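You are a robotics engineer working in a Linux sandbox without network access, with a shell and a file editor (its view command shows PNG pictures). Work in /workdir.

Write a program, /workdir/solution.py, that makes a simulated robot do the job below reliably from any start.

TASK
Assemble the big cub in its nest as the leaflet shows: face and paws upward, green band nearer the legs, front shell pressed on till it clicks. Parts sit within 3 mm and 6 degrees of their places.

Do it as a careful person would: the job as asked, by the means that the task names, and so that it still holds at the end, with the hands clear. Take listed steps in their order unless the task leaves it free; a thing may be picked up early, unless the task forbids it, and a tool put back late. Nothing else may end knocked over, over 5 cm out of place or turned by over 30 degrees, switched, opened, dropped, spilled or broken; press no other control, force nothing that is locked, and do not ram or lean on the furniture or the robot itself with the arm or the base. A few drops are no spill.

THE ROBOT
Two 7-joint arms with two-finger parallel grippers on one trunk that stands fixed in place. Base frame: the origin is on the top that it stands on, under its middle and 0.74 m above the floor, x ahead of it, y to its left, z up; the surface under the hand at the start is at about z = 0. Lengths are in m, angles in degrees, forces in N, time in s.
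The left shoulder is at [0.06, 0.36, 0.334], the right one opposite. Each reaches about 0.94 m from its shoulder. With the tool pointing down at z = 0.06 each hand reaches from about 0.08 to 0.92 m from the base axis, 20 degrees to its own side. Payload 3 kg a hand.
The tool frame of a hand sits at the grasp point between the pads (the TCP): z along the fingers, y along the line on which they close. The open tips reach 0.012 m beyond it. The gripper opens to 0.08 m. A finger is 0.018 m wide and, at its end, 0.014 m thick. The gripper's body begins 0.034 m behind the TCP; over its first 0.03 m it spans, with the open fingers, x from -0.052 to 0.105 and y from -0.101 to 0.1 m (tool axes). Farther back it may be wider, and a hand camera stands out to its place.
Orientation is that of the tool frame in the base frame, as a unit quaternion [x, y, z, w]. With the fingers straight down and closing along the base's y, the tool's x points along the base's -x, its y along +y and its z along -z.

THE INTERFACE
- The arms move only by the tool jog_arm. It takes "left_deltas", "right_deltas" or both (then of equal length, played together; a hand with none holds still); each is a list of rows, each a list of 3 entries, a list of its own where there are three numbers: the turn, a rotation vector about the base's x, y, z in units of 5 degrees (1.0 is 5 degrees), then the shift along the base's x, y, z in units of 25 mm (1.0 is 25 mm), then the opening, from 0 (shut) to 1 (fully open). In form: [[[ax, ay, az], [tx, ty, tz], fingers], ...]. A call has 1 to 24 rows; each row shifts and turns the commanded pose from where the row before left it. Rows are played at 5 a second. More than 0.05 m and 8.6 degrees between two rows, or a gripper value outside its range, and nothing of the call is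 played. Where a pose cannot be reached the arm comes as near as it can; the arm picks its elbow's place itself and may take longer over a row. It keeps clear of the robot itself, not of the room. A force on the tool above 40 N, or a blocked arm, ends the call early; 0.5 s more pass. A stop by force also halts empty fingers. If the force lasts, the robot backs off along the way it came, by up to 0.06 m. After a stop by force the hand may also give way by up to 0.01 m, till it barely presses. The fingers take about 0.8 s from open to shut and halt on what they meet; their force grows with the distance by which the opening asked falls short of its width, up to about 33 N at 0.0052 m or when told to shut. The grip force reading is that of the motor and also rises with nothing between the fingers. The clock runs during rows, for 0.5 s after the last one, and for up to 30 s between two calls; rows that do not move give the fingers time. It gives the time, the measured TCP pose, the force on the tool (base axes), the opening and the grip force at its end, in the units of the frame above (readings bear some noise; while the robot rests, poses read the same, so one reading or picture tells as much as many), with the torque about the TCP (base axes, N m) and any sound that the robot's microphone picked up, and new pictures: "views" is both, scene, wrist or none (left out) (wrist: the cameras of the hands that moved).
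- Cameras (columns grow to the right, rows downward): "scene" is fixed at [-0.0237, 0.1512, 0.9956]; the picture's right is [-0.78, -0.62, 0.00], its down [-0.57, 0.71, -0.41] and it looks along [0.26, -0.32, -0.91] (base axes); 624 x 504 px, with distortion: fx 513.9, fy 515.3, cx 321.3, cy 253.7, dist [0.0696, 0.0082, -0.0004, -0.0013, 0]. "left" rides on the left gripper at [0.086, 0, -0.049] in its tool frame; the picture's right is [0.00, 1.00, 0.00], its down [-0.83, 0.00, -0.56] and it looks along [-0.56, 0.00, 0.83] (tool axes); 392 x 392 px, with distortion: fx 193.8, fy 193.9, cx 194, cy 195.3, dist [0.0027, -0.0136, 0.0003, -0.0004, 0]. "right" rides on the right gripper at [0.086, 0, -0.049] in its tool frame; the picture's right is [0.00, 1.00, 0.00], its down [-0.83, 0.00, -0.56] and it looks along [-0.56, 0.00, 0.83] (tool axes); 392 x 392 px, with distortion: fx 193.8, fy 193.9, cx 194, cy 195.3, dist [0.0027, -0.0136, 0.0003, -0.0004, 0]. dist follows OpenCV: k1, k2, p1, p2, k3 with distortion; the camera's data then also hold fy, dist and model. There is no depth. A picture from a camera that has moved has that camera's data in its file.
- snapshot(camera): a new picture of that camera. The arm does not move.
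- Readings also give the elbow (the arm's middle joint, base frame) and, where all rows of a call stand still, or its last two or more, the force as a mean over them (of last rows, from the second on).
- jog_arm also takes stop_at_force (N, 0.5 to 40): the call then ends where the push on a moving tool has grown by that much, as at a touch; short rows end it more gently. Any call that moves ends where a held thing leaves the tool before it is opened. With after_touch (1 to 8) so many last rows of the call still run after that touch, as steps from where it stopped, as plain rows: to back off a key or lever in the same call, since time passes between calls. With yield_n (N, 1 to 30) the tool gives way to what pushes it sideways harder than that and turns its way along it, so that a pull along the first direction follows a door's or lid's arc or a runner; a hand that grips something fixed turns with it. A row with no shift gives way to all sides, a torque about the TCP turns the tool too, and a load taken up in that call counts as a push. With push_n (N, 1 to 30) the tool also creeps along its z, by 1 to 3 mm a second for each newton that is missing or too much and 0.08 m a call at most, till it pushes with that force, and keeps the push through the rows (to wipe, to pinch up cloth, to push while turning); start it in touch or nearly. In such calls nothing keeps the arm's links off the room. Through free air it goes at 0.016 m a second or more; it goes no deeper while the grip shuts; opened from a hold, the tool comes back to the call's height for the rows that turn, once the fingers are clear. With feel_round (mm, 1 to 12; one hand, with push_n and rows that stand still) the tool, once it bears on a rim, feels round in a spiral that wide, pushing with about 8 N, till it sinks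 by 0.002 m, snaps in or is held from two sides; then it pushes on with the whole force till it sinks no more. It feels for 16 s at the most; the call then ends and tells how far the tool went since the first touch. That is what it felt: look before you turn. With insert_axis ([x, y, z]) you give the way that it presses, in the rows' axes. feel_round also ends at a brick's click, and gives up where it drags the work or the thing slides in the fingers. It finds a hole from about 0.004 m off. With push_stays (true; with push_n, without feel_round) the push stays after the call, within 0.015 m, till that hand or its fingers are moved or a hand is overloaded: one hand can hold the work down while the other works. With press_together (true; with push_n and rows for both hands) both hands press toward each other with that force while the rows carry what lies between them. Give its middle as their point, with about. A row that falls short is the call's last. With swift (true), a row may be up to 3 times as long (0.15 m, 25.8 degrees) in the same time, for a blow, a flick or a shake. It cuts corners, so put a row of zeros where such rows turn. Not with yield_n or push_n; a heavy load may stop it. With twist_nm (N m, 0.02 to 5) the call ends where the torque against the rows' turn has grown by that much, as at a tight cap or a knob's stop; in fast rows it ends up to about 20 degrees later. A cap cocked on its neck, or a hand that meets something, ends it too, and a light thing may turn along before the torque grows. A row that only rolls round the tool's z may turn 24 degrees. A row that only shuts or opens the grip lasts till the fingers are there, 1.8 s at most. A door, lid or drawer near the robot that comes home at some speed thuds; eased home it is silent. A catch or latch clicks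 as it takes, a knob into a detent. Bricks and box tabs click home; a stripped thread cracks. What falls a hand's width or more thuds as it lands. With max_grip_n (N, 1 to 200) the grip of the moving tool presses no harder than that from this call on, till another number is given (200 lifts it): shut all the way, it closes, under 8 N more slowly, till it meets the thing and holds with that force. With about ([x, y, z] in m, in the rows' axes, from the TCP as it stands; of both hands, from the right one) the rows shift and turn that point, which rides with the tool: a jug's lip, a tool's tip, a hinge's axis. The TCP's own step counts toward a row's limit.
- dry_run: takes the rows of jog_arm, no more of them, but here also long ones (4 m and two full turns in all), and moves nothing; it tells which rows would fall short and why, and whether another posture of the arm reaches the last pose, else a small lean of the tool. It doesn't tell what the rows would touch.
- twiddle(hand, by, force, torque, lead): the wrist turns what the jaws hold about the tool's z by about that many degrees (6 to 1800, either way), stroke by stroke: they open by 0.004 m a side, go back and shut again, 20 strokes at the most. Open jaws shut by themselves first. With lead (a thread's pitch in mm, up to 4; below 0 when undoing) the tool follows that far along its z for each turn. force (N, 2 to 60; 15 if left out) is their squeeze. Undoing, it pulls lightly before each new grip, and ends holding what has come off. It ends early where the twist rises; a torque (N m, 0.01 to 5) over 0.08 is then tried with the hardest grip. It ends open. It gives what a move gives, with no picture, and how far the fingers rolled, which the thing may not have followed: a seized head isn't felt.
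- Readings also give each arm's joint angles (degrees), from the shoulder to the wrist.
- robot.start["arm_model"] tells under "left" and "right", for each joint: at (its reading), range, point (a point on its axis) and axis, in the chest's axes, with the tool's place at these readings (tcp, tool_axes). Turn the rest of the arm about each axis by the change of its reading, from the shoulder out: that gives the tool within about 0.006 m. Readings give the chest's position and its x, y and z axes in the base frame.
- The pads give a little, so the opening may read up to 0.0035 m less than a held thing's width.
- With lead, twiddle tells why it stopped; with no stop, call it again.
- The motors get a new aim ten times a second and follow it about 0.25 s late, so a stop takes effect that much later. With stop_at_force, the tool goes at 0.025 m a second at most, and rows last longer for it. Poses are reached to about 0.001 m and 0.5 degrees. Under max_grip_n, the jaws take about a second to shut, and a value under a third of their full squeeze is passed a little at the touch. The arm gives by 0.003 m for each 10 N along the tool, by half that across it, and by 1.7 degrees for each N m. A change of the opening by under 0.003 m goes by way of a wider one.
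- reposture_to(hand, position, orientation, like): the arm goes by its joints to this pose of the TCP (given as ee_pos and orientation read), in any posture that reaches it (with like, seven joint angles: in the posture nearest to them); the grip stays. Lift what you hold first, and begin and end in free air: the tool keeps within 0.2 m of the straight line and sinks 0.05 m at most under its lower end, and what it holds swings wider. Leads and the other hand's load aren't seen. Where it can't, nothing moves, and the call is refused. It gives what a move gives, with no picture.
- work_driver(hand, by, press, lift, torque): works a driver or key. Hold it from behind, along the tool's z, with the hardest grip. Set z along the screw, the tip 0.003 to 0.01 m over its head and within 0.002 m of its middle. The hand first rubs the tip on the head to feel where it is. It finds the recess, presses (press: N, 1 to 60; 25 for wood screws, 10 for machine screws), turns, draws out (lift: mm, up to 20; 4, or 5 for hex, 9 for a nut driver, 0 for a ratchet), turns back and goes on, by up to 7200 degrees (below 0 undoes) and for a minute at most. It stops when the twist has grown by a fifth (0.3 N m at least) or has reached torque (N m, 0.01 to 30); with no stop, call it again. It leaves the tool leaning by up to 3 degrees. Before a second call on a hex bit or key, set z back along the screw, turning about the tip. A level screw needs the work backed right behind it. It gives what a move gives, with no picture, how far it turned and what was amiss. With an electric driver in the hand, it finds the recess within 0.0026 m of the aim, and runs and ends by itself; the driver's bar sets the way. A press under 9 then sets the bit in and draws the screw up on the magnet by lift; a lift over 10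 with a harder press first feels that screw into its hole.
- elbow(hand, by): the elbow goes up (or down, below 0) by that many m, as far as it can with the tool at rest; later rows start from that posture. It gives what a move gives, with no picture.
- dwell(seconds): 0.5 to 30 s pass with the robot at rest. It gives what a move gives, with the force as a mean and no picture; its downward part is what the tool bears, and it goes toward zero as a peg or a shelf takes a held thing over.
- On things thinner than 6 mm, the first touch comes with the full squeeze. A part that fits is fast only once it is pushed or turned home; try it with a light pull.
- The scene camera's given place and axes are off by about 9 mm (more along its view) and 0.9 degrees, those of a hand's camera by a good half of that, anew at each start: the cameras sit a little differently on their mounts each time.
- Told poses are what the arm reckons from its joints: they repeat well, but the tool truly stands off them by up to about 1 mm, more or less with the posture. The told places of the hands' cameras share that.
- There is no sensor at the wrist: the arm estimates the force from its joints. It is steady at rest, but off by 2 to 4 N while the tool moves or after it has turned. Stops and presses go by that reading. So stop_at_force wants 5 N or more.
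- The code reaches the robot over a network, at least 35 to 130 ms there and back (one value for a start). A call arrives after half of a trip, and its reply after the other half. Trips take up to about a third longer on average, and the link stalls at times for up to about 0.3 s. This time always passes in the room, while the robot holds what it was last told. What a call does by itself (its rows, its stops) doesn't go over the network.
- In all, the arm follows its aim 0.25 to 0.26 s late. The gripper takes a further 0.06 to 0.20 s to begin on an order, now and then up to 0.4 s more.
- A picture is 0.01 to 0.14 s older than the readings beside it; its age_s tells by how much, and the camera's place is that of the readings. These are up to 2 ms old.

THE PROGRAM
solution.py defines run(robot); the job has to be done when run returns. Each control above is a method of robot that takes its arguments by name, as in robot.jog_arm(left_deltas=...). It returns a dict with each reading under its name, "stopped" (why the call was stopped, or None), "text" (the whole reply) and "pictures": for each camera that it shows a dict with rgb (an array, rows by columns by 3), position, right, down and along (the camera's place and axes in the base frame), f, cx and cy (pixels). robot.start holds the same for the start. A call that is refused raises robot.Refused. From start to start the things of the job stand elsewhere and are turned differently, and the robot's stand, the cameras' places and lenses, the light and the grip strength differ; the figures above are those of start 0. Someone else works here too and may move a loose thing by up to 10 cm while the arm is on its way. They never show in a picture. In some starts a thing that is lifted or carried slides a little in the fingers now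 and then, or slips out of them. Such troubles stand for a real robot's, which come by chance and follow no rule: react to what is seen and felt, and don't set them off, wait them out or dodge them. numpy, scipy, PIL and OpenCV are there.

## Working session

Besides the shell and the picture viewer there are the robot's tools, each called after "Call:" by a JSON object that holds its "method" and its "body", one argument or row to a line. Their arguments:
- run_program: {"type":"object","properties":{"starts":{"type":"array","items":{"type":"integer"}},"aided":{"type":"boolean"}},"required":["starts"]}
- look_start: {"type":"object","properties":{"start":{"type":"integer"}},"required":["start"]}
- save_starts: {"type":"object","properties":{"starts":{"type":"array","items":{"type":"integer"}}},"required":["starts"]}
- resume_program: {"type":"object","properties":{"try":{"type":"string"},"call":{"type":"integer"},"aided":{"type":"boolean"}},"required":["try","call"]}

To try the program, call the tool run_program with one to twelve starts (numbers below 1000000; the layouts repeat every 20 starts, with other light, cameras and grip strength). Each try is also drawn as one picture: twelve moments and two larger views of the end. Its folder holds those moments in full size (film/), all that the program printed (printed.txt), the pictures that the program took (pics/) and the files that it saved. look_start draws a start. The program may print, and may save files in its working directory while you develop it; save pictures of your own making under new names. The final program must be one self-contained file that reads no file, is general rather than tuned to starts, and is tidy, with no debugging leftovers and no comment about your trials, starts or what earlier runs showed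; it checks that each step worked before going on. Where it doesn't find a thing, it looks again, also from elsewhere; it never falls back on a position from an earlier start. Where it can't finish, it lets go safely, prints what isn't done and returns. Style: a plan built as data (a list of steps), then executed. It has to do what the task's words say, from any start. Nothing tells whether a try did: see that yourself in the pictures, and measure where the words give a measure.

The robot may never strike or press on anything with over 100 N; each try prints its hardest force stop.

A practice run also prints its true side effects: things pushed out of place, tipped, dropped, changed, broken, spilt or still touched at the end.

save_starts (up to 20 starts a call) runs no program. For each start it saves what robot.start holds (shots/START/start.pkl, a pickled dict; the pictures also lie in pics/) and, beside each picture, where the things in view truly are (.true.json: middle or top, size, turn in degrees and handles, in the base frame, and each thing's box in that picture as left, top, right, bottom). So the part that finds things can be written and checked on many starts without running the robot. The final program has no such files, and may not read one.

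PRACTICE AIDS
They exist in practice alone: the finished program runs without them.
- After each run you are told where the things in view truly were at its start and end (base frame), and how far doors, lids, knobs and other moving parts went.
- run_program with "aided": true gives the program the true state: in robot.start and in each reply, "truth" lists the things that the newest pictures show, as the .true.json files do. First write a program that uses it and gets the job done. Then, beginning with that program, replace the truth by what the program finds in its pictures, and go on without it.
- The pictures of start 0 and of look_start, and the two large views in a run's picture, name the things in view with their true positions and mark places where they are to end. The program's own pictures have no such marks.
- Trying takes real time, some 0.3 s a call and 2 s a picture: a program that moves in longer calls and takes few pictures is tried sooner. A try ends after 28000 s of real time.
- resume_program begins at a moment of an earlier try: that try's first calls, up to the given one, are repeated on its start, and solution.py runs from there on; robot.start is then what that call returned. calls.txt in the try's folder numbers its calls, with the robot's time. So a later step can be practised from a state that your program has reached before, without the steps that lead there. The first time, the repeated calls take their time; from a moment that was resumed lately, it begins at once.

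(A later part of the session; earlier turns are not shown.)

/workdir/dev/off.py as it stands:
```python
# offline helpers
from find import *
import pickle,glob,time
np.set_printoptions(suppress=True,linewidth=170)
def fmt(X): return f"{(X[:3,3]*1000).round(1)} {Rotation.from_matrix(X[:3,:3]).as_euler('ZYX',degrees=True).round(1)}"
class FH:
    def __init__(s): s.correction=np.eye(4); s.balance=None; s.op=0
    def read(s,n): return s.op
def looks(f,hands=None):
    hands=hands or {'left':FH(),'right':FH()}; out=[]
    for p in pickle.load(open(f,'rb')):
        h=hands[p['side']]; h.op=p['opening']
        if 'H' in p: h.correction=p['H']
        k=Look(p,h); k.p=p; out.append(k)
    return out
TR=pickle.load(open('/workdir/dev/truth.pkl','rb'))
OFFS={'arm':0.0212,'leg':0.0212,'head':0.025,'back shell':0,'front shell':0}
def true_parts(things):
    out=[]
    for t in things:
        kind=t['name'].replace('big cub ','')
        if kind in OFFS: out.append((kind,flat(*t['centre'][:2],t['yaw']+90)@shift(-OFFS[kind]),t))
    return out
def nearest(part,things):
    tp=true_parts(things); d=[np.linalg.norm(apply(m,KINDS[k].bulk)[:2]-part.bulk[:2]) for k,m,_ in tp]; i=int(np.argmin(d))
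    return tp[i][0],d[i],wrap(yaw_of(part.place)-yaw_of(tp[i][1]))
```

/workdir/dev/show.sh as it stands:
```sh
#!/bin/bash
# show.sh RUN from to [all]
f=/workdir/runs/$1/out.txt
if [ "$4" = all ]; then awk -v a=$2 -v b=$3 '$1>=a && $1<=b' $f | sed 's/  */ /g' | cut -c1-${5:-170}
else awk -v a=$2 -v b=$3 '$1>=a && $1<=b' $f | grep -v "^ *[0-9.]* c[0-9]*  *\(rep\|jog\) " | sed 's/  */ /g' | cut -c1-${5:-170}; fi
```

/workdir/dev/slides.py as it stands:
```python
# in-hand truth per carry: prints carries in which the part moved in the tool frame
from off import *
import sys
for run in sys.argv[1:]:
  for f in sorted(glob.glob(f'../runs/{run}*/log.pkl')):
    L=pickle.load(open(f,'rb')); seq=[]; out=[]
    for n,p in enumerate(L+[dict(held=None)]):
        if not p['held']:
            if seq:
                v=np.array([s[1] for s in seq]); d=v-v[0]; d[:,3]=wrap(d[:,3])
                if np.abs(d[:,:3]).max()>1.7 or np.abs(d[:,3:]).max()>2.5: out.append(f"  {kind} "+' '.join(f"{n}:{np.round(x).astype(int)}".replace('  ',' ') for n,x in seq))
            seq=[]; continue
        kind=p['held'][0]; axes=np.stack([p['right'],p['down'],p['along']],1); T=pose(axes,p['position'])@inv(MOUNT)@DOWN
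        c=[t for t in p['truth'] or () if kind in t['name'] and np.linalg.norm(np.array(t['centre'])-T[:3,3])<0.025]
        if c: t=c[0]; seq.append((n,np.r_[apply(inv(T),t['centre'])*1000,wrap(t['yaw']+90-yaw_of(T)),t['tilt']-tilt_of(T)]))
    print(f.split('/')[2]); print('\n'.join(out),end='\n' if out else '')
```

```bash
cd /workdir/dev; ./show.sh 022_start7 212 290 all 175 | grep -v "fit \(gauge\|sight\)" | head -70; echo; ./show.sh 022_start8 285 304 all 200; echo;  ./show.sh 022_start8 540 580 x 190; echo; ./show.sh 022_start4 92 112 all 190
```

```text
 213.8 c125 rep l hover [241.1 -95.2 49.5] [15.1 0.1 -0.1] F [ 0.5 -2. 2.6] op 0.034 [ 68 23 0 138 0 19 83] 
 215.2 c126 jog l hover [241.4 -95.1 49.5] [15.1 0.1 -0.1] F [ 0.1 -1.9 2.5] op 0.0499 
 215.2 c127 look 28 fetch/hover left
 215.2 c127 notice 28 [('leg', '[ 211.7 -101.2 -0. ] [10.9 0.2 -0. ]', 0.6), ('arm', '[221.8 -4.8 -0.1] [143.3 -0.1 -0.1]', 0.6), ('arm', '[ 248.4 -172.9 -1.1] [-163.1 -1.5 -0
 219.2 c128 jog l grip [241.1 -95.6 34.4] [10.9 0.1 -0.1] F [-0.4 0.6 1.7] op 0.034 
 220.8 c129 jog l grip [241. -95.2 14.4] [11. 0.1 -0.1] F [ 0. -2. 1.] op 0.034 
 220.8 c130 look 29 fetch/grip left
 220.8 c130 fit grip leg [ 211.5 -100.9 -0. ] [10.9 0.3 -0.2] moved [-0.2 0.3 0. ] [-0. 0.1 -0.1] m 0.94 seen 335
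 223.5 c131 jog l grip [241.1 -95.2 14.6] [11. 0.1 -0.1] F [ 0. -2. 0.6] op 0.0186 
 226.2 c132 jog l fetch [241.2 -95.3 49.3] [11. 0.1 0. ] F [-0.3 -1. -0.6] op 0.0 stopped in row 6 (left hand): the held thing left the tool; the commanded pose is now the mea
 226.2 c132 ## the leg is not in the fingers
 227.8 c133 jog l recover [241.2 -95.3 49.3] [11. 0.1 0. ] F [-0.5 -1.2 -0.6] op 0.0 
 229.5 c134 jog l release [241.2 -95.3 49.3] [11. 0.1 0. ] F [-0.4 -0.9 -0.7] op 0.02 
 231.1 c135 jog l release [240.9 -95.5 83.9] [11. 0.1 -0.1] F [ 2.4 -1.1 -2.2] op 0.02 
 232.6 c136 jog l release [241. -95.8 84.3] [11. 0.1 -0.1] F [ 2. -1.2 -1.9] op 0.0499 
 232.6 c137 look 30 recover/release left
 232.6 c137 TILTED big cub leg [0.22, -0.057, 0.008] 101.0 99
 232.6 c137 notice 30 [('leg', '[195.6 -65.1 10.9] [48.3 -3.2 95.9]', 1.0), ('arm', '[222.4 -3.6 -0.2] [144.5 -0.3 -0.4]', 0.7)] missing []
 232.6 c137 === choose right leg [195.6 -65.1 10.9] [48.3 -3.2 95.9] ('left', 'leg', 30, 90, 0, -30) 110 0.0678 ASIDE
 238.3 c138 jog l hover [241. -95.8 84.3] [11. 0.1 -0.1] F [ 2.3 -1.2 -2. ] op 0.0681 
 242.1 c139 rep l hover [236.5 -73.1 71.7] [-105.8 8.4 -12.4] F [ 0.6 -5.3 0.8] op 0.0681 [ 63 21 4 133 5 41 -42] 
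 245.8 c140 rep l hover [219. -57.3 74.4] [138.2 -30. -0.2] F [-1. -3.9 -0.7] op 0.0681 [ 61 24 4 127 11 58 -165] 
 246.8 c141 rep l hover [218.4 -56.9 54.5] [138.4 -30. -0.3] F [-0.5 -5.2 0.9] op 0.0681 [ 61 26 5 126 11 56 -165] 
 248.1 c142 jog l hover [218.4 -56.8 54.6] [138.4 -30. -0.3] F [-0.4 -5.1 0.9] op 0.08 
 248.1 c143 look 31 fetch/hover left
 248.1 c143 TILTED big cub leg [0.22, -0.057, 0.008] 101.0 99
 248.1 c143 notice 31 [('leg', '[195.9 -63.8 7.9] [ 47.5 -7.3 100.1]', 0.5)] missing []
 253.7 c144 jog l grip [219. -56.8 37.3] [140.4 -34. -5.2] F [ 0.1 -2.8 1.2] op 0.0679 
 255.6 c145 jog l grip [219.1 -56.9 19.1] [140.4 -33.9 -5.1] F [-0.3 -1.1 1.2] op 0.0679 stopped in row 5 (left hand): the force on the tool changed by as much as was asked; t
 255.6 c145 ## the fingers met something on their way to the leg
 257.3 c146 jog l recover [218.7 -56.8 54.1] [140.5 -33.8 -5.2] F [-1.3 0.4 -0.6] op 0.0679 
 257.3 c146 === choose right leg [195.9 -63.8 7.9] [ 47.5 -7.3 100.1] ('right', 'leg', 30, 90, 0, -30) 128 0.0678 ASIDE
 261.1 c147 rep l go [395.6 125.2 336.7] [-112.4 -1.1 -17. ] F [-0.5 -1.9 -0.1] op 0.0679 [ 32 -14 1 131 4 80 -81] 
 263.8 c148 rep l go [300. 359.8 500.6] [ 0.3 -0.1 -0. ] F [-1.6 1.5 -2.2] op 0.0679 [ 0 -57 0 139 0 97 0] 
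 264.9 c149 jog r hover [ 300.2 -359.9 499.8] [0. 0.3 0. ] F [ 1.7 2.8 -3.8] op 0.0676 
 267.1 c150 rep r hover [ 391.9 -266.3 180.6] [68.1 17.6 8. ] F [ 1.5 1.7 -1.3] op 0.0676 [-20 -13 41 153 1 55 -49] 
 269.2 c151 rep r hover [219.2 -55.9 93.5] [137.4 -30. -0. ] F [ 0.7 3.1 -2.7] op 0.0676 [-40 31 80 167 -2 12 -96] 
 270.5 c152 rep r hover [219. -55.5 52.8] [137.5 -30. -0. ] F [ 0.5 2.4 -1.4] op 0.0676 [-24 34 63 165 -3 4 -99] 
 271.8 c153 jog r hover [219.2 -55.8 52.8] [137.4 -30. -0. ] F [ 1.9 3.1 -2.9] op 0.0798 
 271.8 c154 look 32 fetch/hover right
 271.8 c154 TILTED big cub leg [0.22, -0.057, 0.008] 101.0 99
 271.8 c154 notice 32 [] missing []
 273.0 c155 jog r grip [219. -56.3 37.8] [137.5 -30.1 0. ] F [ 1.6 2.8 -1.3] op 0.0676 
 274.9 c156 jog r grip [219.7 -55.7 17.9] [137.5 -30.1 0. ] F [-0.7 0.7 -1.7] op 0.0676 
 274.9 c157 look 33 fetch/grip right
 274.9 c157 TILTED big cub leg [0.22, -0.057, 0.008] 101.0 99
 274.9 c157 fit grip leg [196. -64.3 7.3] [ 47.1 -7.2 100.3] moved [-0.5 -0.4 0.5] [-0.1 -0.3 0.2] m 0.67 seen 350
 276.3 c158 jog r grip [218.7 -56.3 17.7] [137.5 -30. -0. ] F [-1.3 -0.2 -1.6] op 0.0676 
 277.9 c159 jog r grip [218.8 -56. 17.3] [137.5 -30. -0. ] F [-3.4 0.9 -0.8] op 0.0258 stopped in row 1 (right hand): the held thing left the tool; the commanded pose is now t
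 279.7 c160 jog r fetch [218.7 -56.6 52.2] [137.5 -30. -0. ] F [-3.8 1. -2.7] op 0.0 
 279.7 c160 ## the leg is not in the fingers
 281.3 c161 jog r recover [218.7 -56.6 52.1] [137.5 -30. -0. ] F [-3.9 1.4 -3. ] op 0.0 
 283.0 c162 jog r release [218.7 -56.6 52.1] [137.5 -30. -0. ] F [-4.6 0.8 -2.5] op 0.02 
 284.6 c163 jog r release [218.7 -57. 87.4] [137.4 -29.9 -0. ] F [-1.6 0.4 -2.7] op 0.02 
 286.1 c164 jog r release [218.7 -57. 87.3] [137.4 -29.9 -0. ] F [-1.7 1.1 -2.3] op 0.0499 
 286.1 c165 look 34 recover/release right
 286.1 c165 TILTED big cub leg [0.195, -0.026, 0.008] -26.0 99
 286.1 c165 notice 34 [('leg', '[205.7 -3.1 7.9] [-80.7 -6.2 98.5]', 1.4)] missing []
 286.1 c165 === choose right leg [205.7 -3.1 7.9] [-80.7 -6.2 98.5] ('left', 'leg', 30, -40, 0, 50) 524 0.0428 ASIDE

 286.0 c178 jog l release [310.9 22.2 66.4] [69.2 1.1 1.9] F [-1.6 0.6 -1.9] op 0.0307 
 287.4 c179 jog l release [310.9 22.2 66.3] [69.2 1.1 1.9] F [-1.5 0.6 -1.8] op 0.0606 
 287.4 c180 look 42 deliver/release left
 287.4 c180 fit inspect back shell [291.2 -18.6 9.9] [-1.4 0. -0.1] moved [-0.1 -0.1 0.2] [ 0.4 0. -0.1] m 0.94 seen 377
 287.4 c180 fit inspect leg [276. -8.9 17.8] [149.7 0. -0.1] moved [ 0.2 0.1 -0.1] [-0.2 -0.1 -0.4] m 0.94 seen 163
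 287.4 c180 fit inspect leg [275.9 -27.2 17.9] [-150.1 0. 0. ] moved [-0.2 -0.1 0.1] [-0.2 -0.1 -0.4] m 0.96 seen 316
 287.4 c180 fit inspect arm [300.6 -5.5 17.8] [69.3 0.2 -0.7] moved [-0.3 0.1 0.1] [ 0.1 0.2 -0.7] m 0.88 seen 91
 287.4 c180 === choose right arm [ 102.6 -213.9 -0. ] [-108.1 0. -0. ] ('left', 'arm', 20, 0, 0, -30) 101 0.0307 ASIDE
 293.3 c181 jog l hover [310.9 22.2 66.3] [69.2 1.1 1.9] F [-1.4 0.3 -1.4] op 0.0307 
 295.8 c182 rep l hover [ 230.1 -108.9 69.1] [-21. -3.9 -10.1] F [ 3. -0.2 0.6] op 0.0307 [ 62 20 8 143 8 7 40] 
 298.2 c183 rep l hover [ 96.9 -230.3 131.6] [-108. -29.9 0. ] F [ 2.4 -1.7 2.7] op 0.0307 [ 49 27 34 135 -9 -4 -23] 
 299.3 c184 rep l hover [ 96.7 -230. 52.2] [-108.3 -30. 0. ] F [ 2.7 -1.4 3.3] op 0.0307 [ 58 38 24 132 -9 -13 -25] 
 300.7 c185 jog l hover [ 97.2 -229.8 52.1] [-108.3 -30. 0. ] F [ 2.1 -2. 3.3] op 0.0467 
 300.7 c186 look 43 fetch/hover left
 300.7 c186 notice 43 [('arm', '[ 85.7 -267.6 18.5] [ 70.4 1.4 -175.5]', 1.3)] missing []
 300.7 c186 ## the arm is not as it was last seen
 303.9 c187 jog l recover [ 97. -230.4 87.3] [-108.3 -29.9 0.1] F [ 2.5 -2.2 0. ] op 0.0467 
 303.9 c187 === choose right arm [ 85.7 -267.6 18.5] [ 70.4 1.4 -175.5] ('left', 'arm', 43, 0, 180, -30) 736 0.0308 ASIDE

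 543.9 c341 look 74 deliver/release left
 543.9 c341 fit inspect back shell [290.6 -20.2 10.3] [-0.5 0.2 0.1] moved [ 0.2 -0.1 0.2] [0.4 0.2 0.1] m 0.57 seen 70
 543.9 c341 fit inspect back shell [290.7 -20. 10.2] [4.6 0.1 0. ] moved [0.3 0.2 0.1] [0.6 0.1 0. ] m 0.58 seen 69
 543.9 c341 fit inspect back shell [290.5 -20.4 10.2] [-5.9 0.2 0.1] moved [ 0.1 -0.3 0.2] [-0. 0.2 0.1] m 0.57 seen 71
 543.9 c341 fit inspect back shell [290.7 -19.8 10.1] [8.6 0.1 0. ] moved [0.4 0.3 0.1] [-0.5 0.1 0. ] m 0.59 seen 70
 543.9 c341 fit inspect back shell [290.5 -20.6 10.2] [-11. 0.1 0.1] moved [ 0.2 -0.5 0.1] [-0.1 0.1 0.1] m 0.57 seen 71
 543.9 c341 fit inspect leg [274.6 -11.1 18. ] [148.5 0.2 0.4] moved [ 0. 1. -0.3] [-1.4 0. 0.3] m 0.89 seen 175
 543.9 c341 fit inspect leg [275. -29.5 18.3] [-151.5 0.3 0.8] moved [0.6 0.7 0.1] [-1.6 -0.1 0.3] m 0.91 seen 165
 543.9 c341 fit inspect arm [299.7 -7.4 17.8] [70.1 -0.4 0.1] moved [-0.6 -0.4 -0.1] [0.1 0.4 0.2] m 0.86 seen 62
 543.9 c341 fit inspect arm [299.5 -33.7 17.9] [-69.7 -1.2 0.2] moved [-0.1 0.1 -0.1] [ 0.6 -0.6 0.1] m 0.86 seen 66
 543.9 c341 fit inspect head [308.8 -20.2 18.4] [-0.6 0.2 -0.1] moved [-0.4 0.2 0.1] [-0.4 0.2 -0.1] m 0.78 seen 86
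 543.9 c341 fit inspect front shell [290.8 -20.1 30.9] [-0.1 0.8 -0.8] moved [ 0.4 0.1 -0.3] [ 0.9 0.8 -0.8] m 0.83 seen 234
 551.7 c344 look 75 verify/gaze left
 551.7 c344 fit inspect back shell [291. -19.9 10.2] [ 8.5 -0.1 0. ] moved [-0.2 -0.3 0. ] [-0.2 -0.1 0. ] m 0.62 seen 16
 551.7 c344 fit inspect back shell [291. -19.6 10.2] [12.9 -0.1 -0. ] moved [-0.2 0.1 -0. ] [-0.7 -0.1 -0. ] m 0.60 seen 15
 551.7 c344 fit inspect back shell [291.2 -19.6 10.2] [3.6 0. 0. ] moved [0. 0. 0.] [-0. 0. -0.] m 0.00 seen 0
 551.7 c344 fit inspect back shell [291. -19.8 10.2] [19.1 -0. 0. ] moved [-0.2 -0.1 0. ] [ 0.5 -0. 0. ] m 0.55 seen 12
 551.7 c344 fit inspect back shell [291.2 -19.4 10.2] [-1.2 -0. -0. ] moved [-0. 0.1 0. ] [ 0.1 -0. -0. ] m 0.63 seen 17
 551.7 c344 fit inspect leg [275.1 -10.8 18.2] [148.4 0.3 0.2] moved [-0. -0. 0.] [-0.2 0.2 -0.2] m 0.94 seen 154
 551.7 c344 fit inspect leg [275.6 -29.4 18.6] [-151.9 0.2 0.4] moved [-0. 0.2 0.2] [-0.4 -0.1 -0.4] m 0.92 seen 167
 551.7 c344 fit inspect arm [299.9 -6.8 17.6] [69.3 -0.9 -0.1] moved [-0.4 -0. -0.4] [-0.9 -0.1 0.1] m 0.87 seen 82
 551.7 c344 fit inspect arm [300.1 -33.4 18. ] [-69.6 -0.6 -0.6] moved [-0.1 0.2 -0.1] [ 0.6 0. -0.6] m 0.90 seen 90
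 551.7 c344 fit inspect head [309.7 -19.7 18.4] [-0.7 0. 0.2] moved [0. 0.4 0. ] [-0.6 0.1 0.1] m 0.88 seen 175
 551.7 c344 fit inspect front shell [291.2 -19.9 31.3] [ 0.2 0.1 -1. ] moved [-0. -0.1 0.3] [ 0.2 -0.7 -0.3] m 0.93 seen 295
 558.2 c347 look 76 verify/gaze left
 558.2 c347 fit inspect back shell [290.8 -19.2 10. ] [ 5.9 -0.1 -0. ] moved [-0.5 0.1 0.1] [-2.8 -0.1 -0. ] m 0.82 seen 74
 558.2 c347 fit inspect leg [275.2 -10.3 18.2] [148.6 0.1 0.3] moved [ 0. -0.2 0.3] [ 0.2 -0.3 0.1] m 0.90 seen 125
 558.2 c347 fit inspect leg [275.6 -29. 18.2] [-151.9 -0.3 0.5] moved [ 0. -0.2 -0.2] [-0.1 -0.5 0.1] m 0.88 seen 90
 558.2 c347 fit inspect arm [299.8 -6.4 18.1] [69.5 -0.9 0.3] moved [0.1 0.2 0.8] [ 0.2 -0. 0.4] m 0.90 seen 99
 558.2 c347 fit inspect arm [300.4 -33.1 17.7] [-70. -0.3 -1. ] moved [0. 0.2 0. ] [-0.5 0.3 -0.4] m 0.81 seen 47
 558.2 c347 fit inspect head [309.8 -19.3 18. ] [-0.7 0.1 0.2] moved [ 0.1 0.4 -0.1] [-0.6 0.1 0.2] m 0.90 seen 195
 558.2 c347 fit inspect front shell [291.3 -19.5 30.6] [ 0.6 -0.4 -2.9] moved [ 0.1 0. -0.4] [ 0.3 -0.5 -1.8] m 0.95 seen 233
 563.5 c350 look 77 verify/gaze left
 563.5 c350 fit inspect back shell [290.9 -20. 10.3] [ 5.6 -0.1 0. ] moved [ 0.1 -0.2 0. ] [-0.4 -0.1 0. ] m 0.73 seen 28
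 563.5 c350 fit inspect leg [275.1 -11. 18.3] [148.4 0.1 0.1] moved [ 0.1 0.1 -0.3] [-0.2 0.1 -0.2] m 0.93 seen 155
 563.5 c350 fit inspect leg [275.6 -29.7 18.6] [-152.2 0.3 0.1] moved [0. 0.1 0.1] [-0.4 0.5 -0.4] m 0.93 seen 172
 563.5 c350 fit inspect arm [299.8 -7.3 18.2] [69.4 -0.7 -0. ] moved [-0.3 -0. -0.3] [-0.2 0.2 -0.4] m 0.90 seen 87
 563.5 c350 fit inspect arm [300.2 -33.8 18. ] [-69.5 -0.2 -0.7] moved [ 0. 0. -0.1] [-0. 0.3 -0.1] m 0.89 seen 89
 563.5 c350 fit inspect head [309.8 -19.9 18.4] [-0.8 0. -0. ] moved [-0. 0.1 0. ] [-0.2 -0.1 -0.2] m 0.88 seen 174
 563.5 c350 fit inspect front shell [291.2 -20.1 31.4] [ 0.1 0.1 -1.6] moved [-0.2 0. 0.3] [-0.5 0.5 1.3] m 0.94 seen 265
 563.5 c350 ## the back shell is turned by 5.6 degrees
 577.9 c358 look 78 straighten/hover right
 577.9 c358 fit inspect back shell [288.6 -20.6 9.7] [ 5.5 -0. 0.1] moved [-0.1 -0.1 0. ] [-0.3 -0. 0.1] m 0.37 seen 72
 577.9 c358 fit inspect back shell [288.7 -20.4 9.7] [10.7 -0. 0.1] moved [0.1 0. 0. ] [-0.1 -0. 0.1] m 0.34 seen 79
 577.9 c358 fit inspect back shell [288.5 -20.8 9.6] [ 0.3 -0.1 0.1] moved [-0.1 -0.3 -0. ] [-0.5 -0.1 0.1] m 0.47 seen 59
 577.9 c358 fit inspect back shell [289.1 -20.2 9.8] [15.7 0.1 0.1] moved [0.5 0.1 0.1] [-0. 0.1 0.1] m 0.35 seen 79
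 577.9 c358 fit inspect back shell [288.7 -20.9 9.6] [-4.1 -0. 0.2] moved [ 0.1 -0.4 -0.1] [ 0.2 -0. 0.2] m 0.39 seen 77
 577.9 c358 fit inspect leg [272.8 -11.7 17.9] [148. 0.1 -0.7] moved [0. 0.2 0.2] [-0.2 -0. -0.7] m 0.92 seen 227
 577.9 c358 fit inspect leg [273.4 -30.1 17.9] [-151.4 0.5 0.8] moved [-0. -0.3 -0.1] [1. 0.3 0.6] m 0.90 seen 250
 577.9 c358 fit inspect arm [297.7 -8.2 17.6] [69.5 -0.5 -0.3] moved [-0.2 -0.1 -0.1] [ 0.3 0.2 -0.3] m 0.80 seen 59
 577.9 c358 fit inspect arm [298. -34.4 17.3] [-69.7 -0.6 -0. ] moved [-0.1 0. -0.1] [ 0. -0.4 0.7] m 0.89 seen 80
 577.9 c358 fit inspect head [307.5 -20.7 17.7] [-1. 0.4 -0.1] moved [-0.2 -0.1 -0.1] [ 0. 0.4 -0. ] m 0.55 seen 40
 577.9 c358 fit inspect head [307.7 -20.9 17.3] [ 0.5 -0.9 -3.3] moved [ 0. -0.3 -0.5] [-3.5 -0.9 -3.3] m 0.32 seen 40
 577.9 c358 fit inspect head [307.8 -20.3 17.7] [-1.1 -0. 2.7] moved [ 0.1 0.3 -0.1] [ 4.9 -0.1 2.7] m 0.52 seen 40
 577.9 c358 fit inspect head [307.7 -20.8 17.8] [6.9 1. 0.2] moved [ 0. -0.2 0. ] [-2.1 1. 0.2] m 0.17 seen 36
 577.9 c358 fit inspect head [307.7 -20.6 17.5] [-9.7 1.7 1.6] moved [ 0. 0. -0.3] [1.3 1.6 1.6] m 0.19 seen 40
 577.9 c358 fit inspect front shell [288.7 -20.9 30.8] [0.4 0.8 0.3] moved [-0.4 -0.1 0. ] [0.5 0.7 1.9] m 0.82 seen 263
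 577.9 c358 ## the back shell is turned by 5.6 degrees

 92.9 c55 jog r recover [153. 161.5 94.7] [ 8.3 10.1 -0.2] F [1.1 2.5 0.2] op 0.08 
 92.9 c55 === choose back shell [115.2 76.7 -0.2] [16. -0.2 0.2] ('right', 'back shell', -2, 0, 0, 20) 74 0.0638 
 94.3 c56 jog r hover [153. 161.6 94.5] [ 8.3 10.1 -0.2] F [1.3 2.4 0.2] op 0.064 
 95.6 c57 rep r hover [117.1 77.2 60.8] [16. 20. 0.1] F [-0.1 1.1 0.3] op 0.064 [ 55 20 22 141 19 32 44] 
 96.8 c58 jog r hover [117. 77.2 60.8] [16. 20. 0.1] F [-0.5 0.4 0.9] op 0.08 
 96.8 c59 look 11 fetch/hover right
 96.8 c59 notice 11 [('head', '[121.4 35.8 -0.1] [-114.3 -0.1 0. ]', 0.7)] missing []
 99.9 c60 jog r grip [117.1 77.5 46.1] [16. 20. 0.1] F [-0.6 1.8 1.3] op 0.064 
 101.5 c61 jog r grip [116.6 77.3 25.8] [16. 20. 0.1] F [ 1.6 0.3 -1.1] op 0.064 
 101.5 c62 look 12 fetch/grip right
 101.5 c62 fit grip back shell [114.3 75.1 -0.4] [16.2 -0.1 -0.1] moved [-1.3 -1.3 -0.2] [ 0.1 0.1 -0.2] m 0.94 seen 492
 102.7 c63 jog r grip [117.3 76.1 25.6] [16. 20. 0.1] F [ 2.5 -1.1 -1.2] op 0.064 
 104.5 c64 jog r grip [117.2 76.2 25.6] [16. 20. 0.1] F [ 2.3 -1.2 -1.1] op 0.0493 
 106.6 c65 jog r fetch [117.5 76. 60.5] [15.9 19.8 0.2] F [ 2.4 -0.9 -0.3] op 0.0158 stopped in row 6 (right hand): the held thing left the tool; the commanded pose is now the measured one 
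 106.6 c65 ## the back shell is not in the fingers
 108.2 c66 jog r recover [117.6 76. 60.5] [15.9 19.8 0.2] F [ 2.1 -1.1 -0.1] op 0.0 
 109.6 c67 jog r release [117.6 76. 60.5] [15.9 19.8 0.2] F [ 2.1 -0.8 -0.4] op 0.02 
 111.2 c68 jog r release [117.3 76.5 95.4] [15.9 19.8 0.2] F [ 2.9 -0.8 0.1] op 0.02 
```

```bash
cd /workdir/dev; python3 slides.py 016 017 018 022 2>&1 | cut -c1-260
```

```text
016_start10
  arm 37:[-10 -1 -5  2  9] 38:[-9 0 -5 3 -3] 39:[-9 0 -4 2 -3] 40:[-9 -1 -5 2 -4] 41:[-9 -1 -5 2 -3]
017_start0
017_start1
  leg 20:[-8 0 0 -1 5] 21:[-9 1 0 -1 -5] 22:[-9 1 0 -1 -5] 23:[-9 1 0 -1 -5] 24:[-9 1 0 -2 -4]
  head 52:[-5 0 -2 1 -1] 53:[-6 0 -2 0 0] 54:[-7 0 -2 0 1] 55:[-6 0 -1 0 1] 56:[-7 0 -1 0 1]
017_start2
  leg 20:[-8 1 0 0 -1] 21:[-9 -1 -1 0 0] 22:[-8 -1 -1 1 0] 23:[-9 -1 -1 0 0] 24:[-9 0 -1 0 0]
  leg 28:[-7 1 0 -1 2] 29:[-9 1 0 -1 -2] 30:[-9 1 0 0 -2] 31:[-9 1 -1 0 -2] 32:[-9 1 0 -1 -2]
  arm 36:[-7 -1 -6 -1 2] 37:[-7 1 -7 -1 -2] 38:[-8 1 -6 -1 -2] 39:[-8 1 -6 -1 -2] 40:[-8 1 -6 -1 -2]
017_start3
  arm 36:[-8 0 -5 0 2] 37:[-8 0 -6 -1 0] 38:[-8 0 -6 -1 -1] 39:[-8 -1 -6 -1 0] 40:[-8 0 -6 0 0]
  arm 44:[-9 0 -6 0 1] 45:[-9 0 -6 0 -2] 46:[-9 0 -5 0 -2] 47:[-9 0 -6 0 -2] 48:[-9 -1 -5 -1 -2]
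017_start4
  leg 20:[-8 -1 0 0 1] 21:[-9 1 0 0 -2] 22:[-9 1 0 0 -2] 23:[-8 2 0 -1 -3] 24:[-9 2 0 0 -2]
  arm 36:[-11  0 -4  3  2] 37:[-10  1 -3  2 -5]
  arm 41:[-9 1 -5 0 2] 42:[-10  0 -6  0 -1] 43:[-10 -1 -6  0 -2] 44:[-9 -1 -6 0 -1] 45:[-10 -1 -5  0 -1]
017_start5
018_start11
018_start5
  leg 36:[ -8 -1 -1  0 -11] 37:[-10  0 -1  0 -12] 38:[-10  1 -1  0 -12] 39:[ -9  0 -1  0 -12] 40:[-10  0 -1  0 -11]
018_start6
018_start7
018_start8
  leg 28:[-10  1  0  0 -12] 29:[-11  1 -1  0 -12] 30:[-11  0 -1  0 -12] 31:[-10  1  0  0 -3] 32:[-8 1 1 0 15]
018_start9
  leg 20:[-10  0 -2  0  2] 21:[-10  1 -2 -1  1] 22:[-10  2 -1 -1 -3] 23:[-10  1 -1 -1 -4] 24:[-9 1 -1 -1 -3]
  arm 36:[-7 -1 -6 0 0] 37:[-9 0 -6 1 -1] 38:[-9 -1 -5 1 -1] 39:[-9 0 -5 1 -1] 40:[-9 0 -5 0 -1]
022_start0
  arm 37:[-7 0 -6 1 1] 38:[-8 -1 -5 1 2] 39:[-8 -1 -5 1 2] 40:[-8 -1 -5 1 1] 41:[-9 -1 -5 0 3]
022_start2
  leg 21:[-8 1 0 0 0] 22:[-9 0 -1 0 -1] 23:[-9 -1 0 0 -1] 24:[-9 -1 -1 0 -1] 25:[-9 -1 0 0 -1]
  arm 41:[-8 -1 -6 1 2] 42:[-8 1 -6 1 -2] 43:[-9 1 -6 1 -1] 44:[-8 0 -6 1 -2] 45:[-8 0 -6 1 -2]
  arm 52:[-9 -1 -8 1 -8] 53:[ -9  1 -7  1 -10] 54:[ -9  0 -8  1 -10] 55:[ -9  1 -8  1 -10] 56:[ -8  1 -7  1 -10]
  head 60:[-6 -1 -1 0 0] 61:[-8 1 -1 -4 0] 62:[-8 1 -1 -5 0] 63:[-7 1 -1 -4 0] 64:[-7 1 -1 -5 0]
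022_start4
  back shell 16:[ -2  1 -13 180 -21] 17:[ 0  1 -15 178 -16] 18:[ 0  1 -15 178 -24] 19:[ 1  1 -15 177 -24] 20:[ 0  1 -15 177 -24]
  leg 25:[-8 0 0 -1 4] 26:[-9 2 0 0 -3] 27:[-10  1  0 -1 -4] 28:[-9 2 0 0 -3] 29:[-9 2 0 -1 -3]
  arm 41:[-11  1 -5  1  2] 42:[-10 -1 -4  0  1] 43:[-11 -1 -4  0  1] 44:[-11  0 -4  0  1] 45:[-10 -1 -3  0 -4]
  arm 52:[-10  1 -6  0  1] 53:[-8 0 -6 0 -1] 54:[-8 0 -5 0 -1] 55:[-9 0 -5 1 -1] 56:[-8 0 -5 0 0]
022_start5
  back shell 15:[ 4 -1 -10  0  0] 16:[ 4 -1 -10  0  0] 17:[ 5  0 -11  0  0] 18:[ 4  0 -11  0  3] 19:[ 3 -1 -10  0 -4]
  leg 25:[-6 1 0 0 2] 26:[-8 1 0 -5 1] 27:[-7 1 1 -4 -7] 28:[-5 1 4 -3 -7] 29:[-5 2 3 -4 -3]
  leg 37:[-8 0 0 0 -9] 38:[ -7  0  0  0 -10] 39:[ 1 -2 -21 -5 -10] 40:[-8 1 -1 0 0] 41:[ 5 -2 -20 -4 -1] 42:[-9 1 -3 -2 10]
  leg 46:[-8 2 -1 0 -9] 47:[ -9  1 -1  0 -10] 48:[ 3 -3 -22 -4 -9]
022_start7
  back shell 12:[ 5  0 -10  0  0] 13:[ 4  1 -11  0 -1] 14:[ 3  0 -11  0 -1] 15:[ 4  1 -11  0  0] 16:[ 3  0 -10  0  0]
  leg 22:[-8 -1 -1 0 1] 23:[-7 0 -1 -1 0] 24:[-7 0 -1 0 -2] 25:[-8 0 -1 0 0] 26:[-8 -1 -1 0 0]
022_start8
  arm 37:[-9 -1 -5 0 2] 38:[-9 0 -6 0 -2] 39:[-10  0 -5  0 -2] 40:[-10  0 -6  0 -2] 41:[-10  1 -6  0 -2]
  arm 53:[-8 1 -6 1 0] 54:[-8 0 -5 0 -1] 55:[-9 0 -5 1 -2] 56:[-8 -1 -6 1 -1] 57:[-8 -1 -5 1 -2]
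  head 61:[-6 -1 -1 0 0] 62:[-7 0 -1 0 0] 63:[-8 0 -1 0 0] 64:[-7 -1 -1 0 0] 65:[-7 -1 -1 0 -1]
```

```bash
cd /workdir/dev; for k in "back shell" leg arm head "front shell"; do echo "== $k"; for s in 0 2 4 7 8; do grep "fit gauge $k" ../runs/022_start$s/out.txt | awk '{printf "%s/%s ", $(NF-2), $NF}'; echo; done; done | cut -c1-400; echo; grep -h "##" ../runs/01[678]_*/out.txt | grep -i "finger\|left the tool\|slip" | cut -c1-150 | head -20; ./show.sh 022_start2 480 540 x 190 | grep -v "inspect \(leg\|arm\|head\)"
```

```text
== back shell
0.89/349 0.86/356 0.84/350 0.87/314 0.71/254 0.71/259 0.55/202 0.37/252 0.28/211 0.59/241 0.26/204 0.40/243 
0.78/368 0.83/350 0.80/354 0.82/328 0.70/268 0.70/268 0.46/224 0.35/268 0.28/214 0.45/258 0.20/220 0.44/251 
0.54/292 0.55/286 0.54/293 0.28/282 0.25/316 0.57/284 0.18/298 0.45/279 0.25/224 0.74/194 0.55/202 0.37/254 0.14/284 0.72/192 0.29/249 0.60/205 0.67/216 0.68/217 0.65/218 0.29/235 0.16/262 0.67/218 0.15/208 0.43/244 0.62/198 0.63/200 0.50/209 0.29/224 0.15/259 0.62/199 0.15/182 0.49/218 0.70/95 0.69/99 0.70/97 0.21/129 0.26/132 0.69/97 0.30/79 0.41/102 
0.73/403 0.73/404 0.73/404 0.23/408 0.25/396 0.68/405 0.48/401 0.31/404 0.56/309 0.56/311 0.27/298 0.28/276 0.16/347 0.56/304 0.43/354 0.20/238 0.70/363 0.70/365 0.70/364 0.32/388 0.41/296 0.68/367 0.51/339 0.33/365 0.76/319 0.68/269 0.68/269 0.35/263 0.30/286 0.26/286 0.44/278 0.21/227 0.28/271 
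0.71/416 0.71/414 0.71/417 0.19/383 0.25/388 0.42/420 0.23/403 0.28/372 0.63/243 0.64/245 0.32/239 0.29/215 0.24/297 0.29/257 0.34/287 0.24/237 0.62/341 0.63/343 0.27/305 0.28/280 0.18/351 0.40/335 0.37/366 0.32/278 0.75/363 0.70/263 0.69/262 0.35/280 0.30/314 0.28/294 0.47/236 0.27/229 0.29/242 
== leg
0.91/160 0.87/109 0.84/80 0.79/61 0.71/39 0.71/39 0.67/41 0.10/45 0.49/59 0.58/38 0.19/74 0.60/47 0.89/162 0.80/103 0.82/83 0.79/61 0.73/39 0.74/37 0.71/35 0.29/43 0.51/60 0.63/39 0.07/44 0.66/61 
0.82/155 0.86/109 0.84/95 0.79/61 0.64/43 0.63/41 0.57/32 0.14/43 0.48/63 0.58/43 0.33/47 0.63/42 0.83/156 0.83/155 0.82/115 0.83/97 0.82/73 0.72/26 0.70/27 0.65/41 0.34/40 0.65/52 0.66/40 0.11/79 0.67/33 
0.90/125 0.83/105 0.87/86 0.79/56 0.71/35 0.73/34 0.67/33 0.70/40 0.53/55 0.44/71 0.11/36 0.70/46 0.90/145 0.82/92 0.84/73 0.79/52 0.70/33 0.69/35 0.67/26 0.47/33 0.56/56 0.54/42 0.39/78 0.67/59 
0.80/180 0.83/99 0.79/83 0.78/70 0.64/43 0.65/45 0.70/43 0.58/40 0.49/60 0.48/54 0.01/57 0.64/60 
0.84/174 0.82/115 0.84/100 0.81/76 0.70/43 0.75/41 0.59/39 0.13/43 0.45/67 0.54/55 0.40/47 0.61/51 0.86/153 0.90/119 0.85/95 0.84/66 0.79/38 
== arm
0.92/120 0.91/120 0.82/108 0.76/81 0.76/52 
0.87/178 0.81/130 0.84/122 0.76/76 0.69/52 0.71/55 0.40/47 0.07/52 0.54/49 0.43/86 0.14/53 0.51/58 0.91/163 0.87/99 0.87/80 0.84/67 0.78/50 
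0.91/166 0.77/116 0.68/95 0.80/95 0.82/96 0.20/101 0.42/59 0.30/91 0.35/84 0.46/79 0.64/72 0.75/71 0.80/69 0.40/79 0.35/50 0.21/78 0.16/54 0.51/50 0.75/42 0.87/163 0.80/118 0.78/85 0.77/76 0.69/44 0.72/44 0.30/35 0.20/60 0.34/37 0.20/80 0.16/40 0.71/45 

0.84/184 0.91/129 0.83/118 0.79/92 0.71/56 0.80/55 0.76/58 0.21/61 0.47/45 0.35/86 0.35/53 0.80/54 0.89/184 0.84/133 0.80/118 0.73/87 0.80/88 0.72/84 0.16/97 0.39/74 0.43/90 0.53/78 0.39/79 0.78/57 
== head

0.78/350 0.40/162 0.62/168 0.23/188 0.20/197 0.52/144 0.49/177 0.24/151 0.41/170 0.60/139 0.61/138 0.36/130 0.36/147 0.50/115 0.41/149 0.34/131 0.34/162 0.54/125 0.55/121 0.34/129 0.31/137 0.41/109 0.36/135 0.41/106 0.30/136 0.49/89 0.50/93 0.44/72 0.15/91 0.40/81 0.32/136 0.18/80 0.21/112 
0.82/312 0.69/137 0.70/136 0.31/166 0.23/182 0.53/125 0.57/152 0.29/137 0.54/149 0.62/122 0.63/127 0.57/121 0.17/123 0.45/107 0.46/136 0.23/125 0.48/136 0.61/113 0.62/112 0.54/112 0.17/121 0.42/101 0.62/118 0.46/103 0.50/119 0.61/83 0.61/84 0.36/70 0.29/110 0.37/76 0.46/134 0.22/71 0.54/97 

0.68/365 0.70/367 0.35/352 0.34/381 0.38/323 0.25/381 0.26/356 0.37/389 0.61/159 0.62/155 0.37/171 0.28/204 0.48/141 0.54/168 0.37/151 0.42/168 0.56/143 0.53/142 0.30/131 0.30/145 0.43/118 0.49/150 0.39/138 0.27/147 0.57/125 0.56/126 0.36/130 0.26/142 0.45/114 0.42/146 0.49/116 0.34/134 0.56/94 0.52/94 0.40/69 0.25/105 0.32/89 0.41/147 0.24/74 0.21/114 
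== front shell

0.92/424 0.88/267 0.88/261 0.87/261 
0.88/337 0.91/231 0.89/244 0.89/254 

0.93/328 0.92/220 0.95/230 0.91/257 

 142.2 c92 ## the right arm left its route: stopped (right hand): the held thing left the tool; the commanded pose is now the measured one
 210.6 c137 ## the leg is not between the fingers
 269.2 c166 ## the leg is not between the fingers
 326.3 c195 ## the leg is not between the fingers
 387.4 c227 ## the leg is not between the fingers
 433.6 c254 ## the leg is not between the fingers
 484.4 c284 ## the leg is not between the fingers
 159.2 c107 ## the left arm left its route: stopped (left hand): the held thing left the tool; the commanded pose is now the measured one
 227.7 c146 ## the right arm left its route: stopped (right hand): the held thing left the tool; the commanded pose is now the measured one
 253.1 c162 ## the leg is not between the fingers
 355.7 c226 ## the leg is not between the fingers
 768.7 c504 ## the leg is not between the fingers
 177.9 c103 ## the right arm left its route: stopped (right hand): the held thing left the tool; the commanded pose is now the measured one
 305.1 c187 ## the back shell is not between the fingers
 331.2 c199 ## the back shell is not between the fingers
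 363.7 c214 ## the back shell is not between the fingers
 400.9 c235 ## the back shell is not between the fingers
 431.6 c251 ## the back shell is not between the fingers
 459.1 c264 ## the back shell is not between the fingers
 486.5 c292 look 67 fetch/hover right
 486.5 c292 notice 67 [('front shell', '[379.6 120.8 -0.4] [92.2 0.3 -0. ]', 0.7)] missing []
 496.0 c295 look 68 fetch/grip right
 496.0 c295 fit grip front shell [379.5 120.7 -0.4] [92.3 0.1 -0. ] moved [-0.1 0.1 -0. ] [ 0.1 -0.2 0. ] m 0.92 seen 492
 501.2 c299 look 69 fit/fetch right
 501.2 c299 truth [([0.378, 0.12, 0.043], 2.0, 0)]
 501.2 c299 fit gauge front shell [378.9 120.4 34.4] [92.3 0.2 0.1] moved [-0.2 -0.1 -0.2] [-0.1 0.3 0.2] m 0.92 seen 424
 501.2 c299 grasp [-1.1 0.1 16.1] [-0.2 19.9 -0.4] part [378.9 120.4 34.4] [92.3 0.2 0.1]
 505.9 c303 look 70 fit/deliver right
 505.9 c303 truth [([0.292, -0.019, 0.066], -89.0, 0)]
 505.9 c303 fit gauge front shell [292.2 -19.5 57.6] [0.7 0.1 0.2] moved [-0.1 -0. 0. ] [ 0. 0.1 -0. ] m 0.88 seen 267
 505.9 c303 grasp [-1.1 0.1 16.1] [-0.2 19.9 -0.4] part [292.2 -19.5 57.6] [0.7 0.1 0.2]
 505.9 c303 fit sight_seat back shell [291. -19.8 9.9] [ 0.6 -0. -0. ] moved [-0.2 -0. -0. ] [ 0.1 -0. -0. ] m 0.91 seen 127
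 509.3 c305 look 71 fit/deliver right
 509.3 c305 truth [([0.291, -0.02, 0.056], -89.0, 0)]
 509.3 c305 fit gauge front shell [291.3 -20.3 46.9] [0.7 0.1 0.2] moved [-0.1 -0. 0. ] [-0. 0.2 -0. ] m 0.88 seen 261
 509.3 c305 grasp [-1.1 0.1 16.1] [-0.2 19.9 -0.4] part [291.3 -20.3 46.9] [0.7 0.1 0.2]
 509.3 c305 fit sight_seat back shell [291.1 -20. 9.7] [ 0.5 -0. 0. ] moved [-0.1 0. 0. ] [-0.1 -0. 0. ] m 0.86 seen 118
 512.4 c307 look 72 fit/deliver right
 512.4 c307 truth [([0.29, -0.019, 0.049], -90.0, 1)]
 512.4 c307 fit gauge front shell [290.6 -19.6 39.7] [ 0.2 -0.3 -0.1] moved [-0.1 -0. 0. ] [-0. 0.1 -0. ] m 0.87 seen 261
 512.4 c307 grasp [-1.1 0.1 16.1] [-0.2 19.9 -0.4] part [290.6 -19.6 39.7] [ 0.2 -0.3 -0.1]
 512.4 c307 fit sight_seat back shell [291. -19.8 9.6] [ 0.4 -0. 0. ] moved [-0.1 -0. 0. ] [-0.1 -0. 0. ] m 0.88 seen 107
 527.7 c318 look 73 deliver/release right
 527.7 c318 fit inspect back shell [291.1 -19.5 9.8] [-0.1 0. -0.1] moved [-0. 0.3 0.1] [-0.5 0. -0.1] m 0.84 seen 60
 527.7 c318 fit inspect front shell [291.1 -19.8 31.1] [-3.8 0.4 0.8] moved [-0. -0. 0.3] [-4.2 0.4 0.8] m 0.86 seen 225
 531.9 c321 look 74 verify/gaze right
 531.9 c321 fit inspect back shell [291.4 -19.8 9.6] [ 0.3 -0. -0. ] moved [-0. 0.2 0. ] [-0. -0. -0.] m 0.72 seen 26
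 531.9 c321 fit inspect front shell [291.4 -19.9 31.3] [-4.2 0.4 0.7] moved [-0.1 0.1 0.3] [-0.3 0. -0.1] m 0.92 seen 273
 537.8 c323 ## the cub is assembled
 537.8 c323 final back shell [0.4 0.4 0. ] [0.3 0. 0. ]
 537.8 c323 final left leg [-0.2 -1.3 0.6] [2.9 0.3 0. ]
 537.8 c323 final right leg [-0.8 -0.9 0.6] [ 1.8 0.6 -0. ]
 537.8 c323 final left arm [ 0.3 -0.6 0.2] [ 2.3 -0.8 0.6]
 537.8 c323 final right arm [-0.2 0.4 -0.4] [ 0.6 -0.7 0.1]
 537.8 c323 final head [ 0.1 -0.3 0.5] [1.3 0.1 0.3]
 537.8 c323 final front shell [0.3 0.5 0.6] [-4.2 0.4 0.7]
```

```bash
cd /workdir/dev; cat t13.py t5.py sheet.py; python3 view.py 022_start8 43w 43r 44r
```

```text
# crops round found parts: RUN:n ...
from view import *
from sheet import sheet
def fixtures(p): return [(NEST,p['nest']),(LEAFLET,p['leaflet']@turn('y',LEAFLET_LEAN))]+[(KINDS[n.split()[-1] if n.split()[-1] in KINDS else n].shape,m) for n,m in p['fitted'].items()]
ims=[]
for a in sys.argv[1:]:
    run,n,what=a.split(':'); k=getlook(run,int(n)); p=k.p
    f=Finder(k,fixtures(p),lambda pt:NEST_TOP*MM*(box_gap(apply(inv(p['nest']),pt*(1,1,0)),*NEST_BOX)<0))
    for part in f.parts():
        if what in part.kind.name+('F' if tilt_of(part.place)>10 else ''):
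            for d in (False,True): ims.append(overlay(k,[part.item],part.bulk,0.04,size=300,draw=d)); cv2.putText(ims[-1],f'{a[1:3]}{a[9:]} {tilt_of(part.place):.0f}',(3,12),0,0.4,(0,255,255))
sheet(ims,4,'/tmp/v.png')
from view import *
import find
run=sys.argv[1]
def fixtures(p): return [(NEST,p['nest']),(LEAFLET,p['leaflet']@turn('y',LEAFLET_LEAN))]+[(KINDS[n.split()[-1] if n.split()[-1] in KINDS else n].shape,m) for n,m in p['fitted'].items()]
oi=Finder.identify; orf=Finder.refine
def ident(s,px,g):
    r=oi(s,px,g); print(' identify',px,round(g*1000,1),r and (r.kind.name,fmt(r.place))); return r
def ref(s,part):
    a=fmt(part.place); r=orf(s,part); print("   refine",a,part.kind.name,fmt(part.place),round(r),round(part.doubt*1000,2)); return r
Finder.identify=ident; Finder.refine=ref
of=find.Fit
class F2(of):
    def __init__(s,*a,**k): of.__init__(s,*a,**k); print('     m',round(s.match,2),round(s.seen))
find.Fit=F2
ims=[]
for n in sys.argv[2:]:
    k=getlook(run,int(n)); p=k.p; print('look',n)
    f=Finder(k,fixtures(p),lambda pt:NEST_TOP*MM*(box_gap(apply(inv(p['nest']),pt*(1,1,0)),*NEST_BOX)<0),[Part(KINDS[n],m) for n,m in p["loose"]] if len(sys.argv[0]) and not __import__("os").environ.get("NOEXP") else [])
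    ims.append(np.hstack([np.clip(k.rgb[:,:,::-1],0,255),np.dstack([f.signs[...,0],f.open*0.3,f.bare*0.5])*255]).astype(np.uint8))
    f.parts()
cv2.imwrite('/tmp/v.png',np.vstack(ims))
import pickle,cv2,numpy as np
def proj(p,X):
    X=np.atleast_2d(X)-p['position']
    c=np.stack([X@p['right'],X@p['down'],X@p['along']],-1)
    return np.stack([p['cx']+p['f']*c[:,0]/c[:,2],p['cy']+p['fy']*c[:,1]/c[:,2]],-1),c[:,2]
def crop(p,X,r,size=390):
    (uv,),(z,)=proj(p,X); h=r*p['f']/z
    s=size/(2*h)
    M=np.array([[-s,0,size/2+s*uv[0]],[0,-s,size/2+s*uv[1]]])
    return cv2.warpAffine(p['rgb'][:,:,::-1].copy(),M,(size,size),flags=cv2.INTER_CUBIC)
def sheet(ims,n,fn):
    ims=list(ims)
    while len(ims)%n: ims.append(np.zeros_like(ims[0]))
    cv2.imwrite(fn,np.vstack([np.hstack(ims[i:i+n]) for i in range(0,len(ims),n)]))
```

View /tmp/v.png

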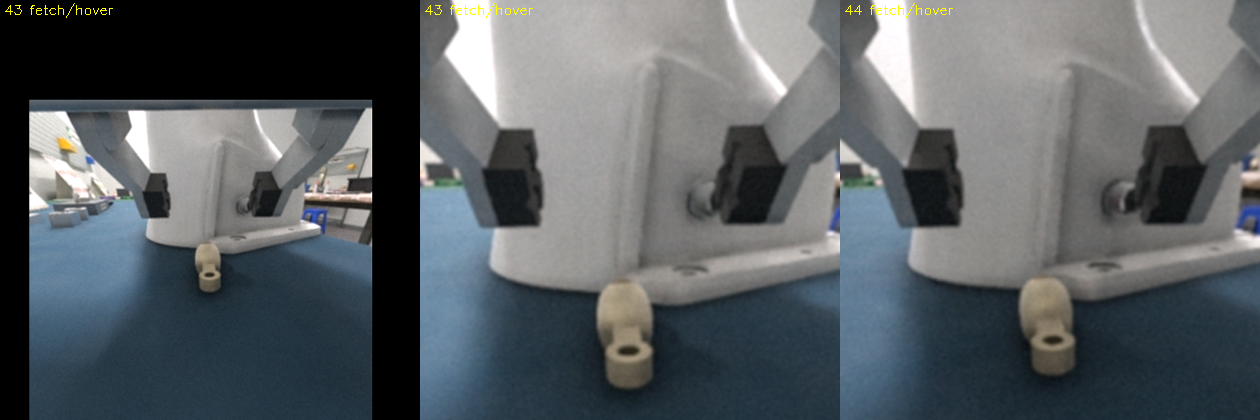

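```bash
cd /workdir/dev; for s in 2 4 8; do grep -B9 -A3 "snap" ../runs/022_start$s/out.txt | grep "jog" | sed 's/  */ /g' | cut -c1-130; echo; done; grep "look.*deliver\|look.*fit/fetch" ../runs/022_start8/out.txt | tail -11; python3 view.py 022_start8 61 62 65 12 13 16
```

```text
 512.4 c306 jog r deliver [288.9 -19.4 55.4] [-0.1 19.5 -0.6] F [-0.2 -0.5 0.2] op 0.049 
 515.4 c308 jog r deliver [289.3 -19.9 55.2] [ 0.3 20. -0.5] F [-0.3 0.7 -0.3] op 0.049 
 516.7 c309 jog r lower [289.2 -19.8 51.5] [ 0.3 20. -0.5] F [0.4 0.6 0.2] op 0.0487 
 517.9 c310 jog r lower [289.6 -19.8 48.8] [ 0.3 20. -0.5] F [0. 1.1 0.5] op 0.0487 
 519.2 c311 jog r lower [289.5 -19.7 47.4] [ 0.3 20. -0.4] F [-0.7 0.9 2.1] op 0.0487 snap
 520.4 c312 jog r lower [289.6 -19.6 47.3] [ 0.3 20. -0.5] F [-1.8 -0.1 6.6] op 0.0487 
 521.6 c313 jog r lower [289.6 -19.5 47.3] [ 0.3 20. -0.4] F [-1.9 0. 6.8] op 0.0487 
 522.9 c314 jog r lower [289.6 -19.3 47.2] [ 0.3 20. -0.5] F [-3.2 -1.4 9.7] op 0.0487 

 506.2 c323 jog r deliver [237.6 29.6 52.7] [-0.1 -1.4 0.2] F [-0.7 -0.1 0.6] op 0.049 
 507.4 c324 jog r lower [237.7 29.8 48.8] [-0.1 -1.4 0.2] F [ 1.3 0.1 -0.6] op 0.049 
 508.6 c325 jog r lower [237.6 29.6 45.6] [-0.1 -1.4 0.2] F [ 0.5 -0.4 -0.7] op 0.049 
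 509.8 c326 jog r lower [237.5 29.9 44.4] [-0.1 -1.4 0.2] F [-0.3 -0.7 1.5] op 0.049 
 510.9 c327 jog r lower [237.4 29.7 43.5] [-0.1 -1.4 0.1] F [ 0.1 -1.1 1.5] op 0.049 snap
 512.1 c328 jog r lower [237.4 29.9 43.4] [-0.1 -1.4 0.2] F [-0.6 -1.7 4.5] op 0.049 
 513.2 c329 jog r lower [237.6 30.2 43.3] [-0.1 -1.5 0.2] F [-0.9 -2.3 7.4] op 0.049 
 514.4 c330 jog r lower [238. 30.3 43.1] [-0.1 -1.5 0.3] F [-0.4 -1.3 8.9] op 0.049 

 528.8 c329 jog l deliver [289.2 -19.3 52.5] [-0.7 -1.3 0. ] F [-0.4 -1.2 -1.3] op 0.049 
 531.9 c331 jog l deliver [289.2 -19.3 52.5] [-0.7 -1.3 0. ] F [-0.1 -0.1 -0.2] op 0.049 
 533.1 c332 jog l lower [288.7 -19.3 49. ] [-0.7 -1.3 0. ] F [-0.6 -0.7 -0.3] op 0.049 
 534.3 c333 jog l lower [288.8 -19.2 46.4] [-0.7 -1.3 0. ] F [-0.7 -0.8 -0.1] op 0.049 
 535.5 c334 jog l lower [288.4 -19.6 44.3] [-0.7 -1.1 -0.1] F [-2.5 -1.5 1.4] op 0.049 snap
 536.7 c335 jog l lower [288.4 -19.7 44.2] [-0.7 -1.1 -0.1] F [-2.1 -0.9 2.8] op 0.049 
 537.9 c336 jog l lower [288.4 -19.8 44. ] [-0.7 -1.1 -0.1] F [-2.7 -0.4 4.8] op 0.049 
 539.1 c337 jog l lower [288.4 -20. 43.9] [-0.6 -1.3 -0.1] F [-3.2 0.8 8.1] op 0.049 

 463.5 c290 look 61 fit/fetch left
 470.0 c294 look 62 fit/deliver left
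 475.2 c296 look 63 fit/deliver left
 480.3 c298 look 64 fit/deliver left
 490.8 c304 look 65 fit/deliver left
 498.2 c308 look 66 deliver/release left
 518.0 c322 look 70 fit/fetch left
 522.0 c326 look 71 fit/deliver left
 525.2 c328 look 72 fit/deliver left
 528.8 c330 look 73 fit/deliver left
 543.9 c341 look 74 deliver/release left
```

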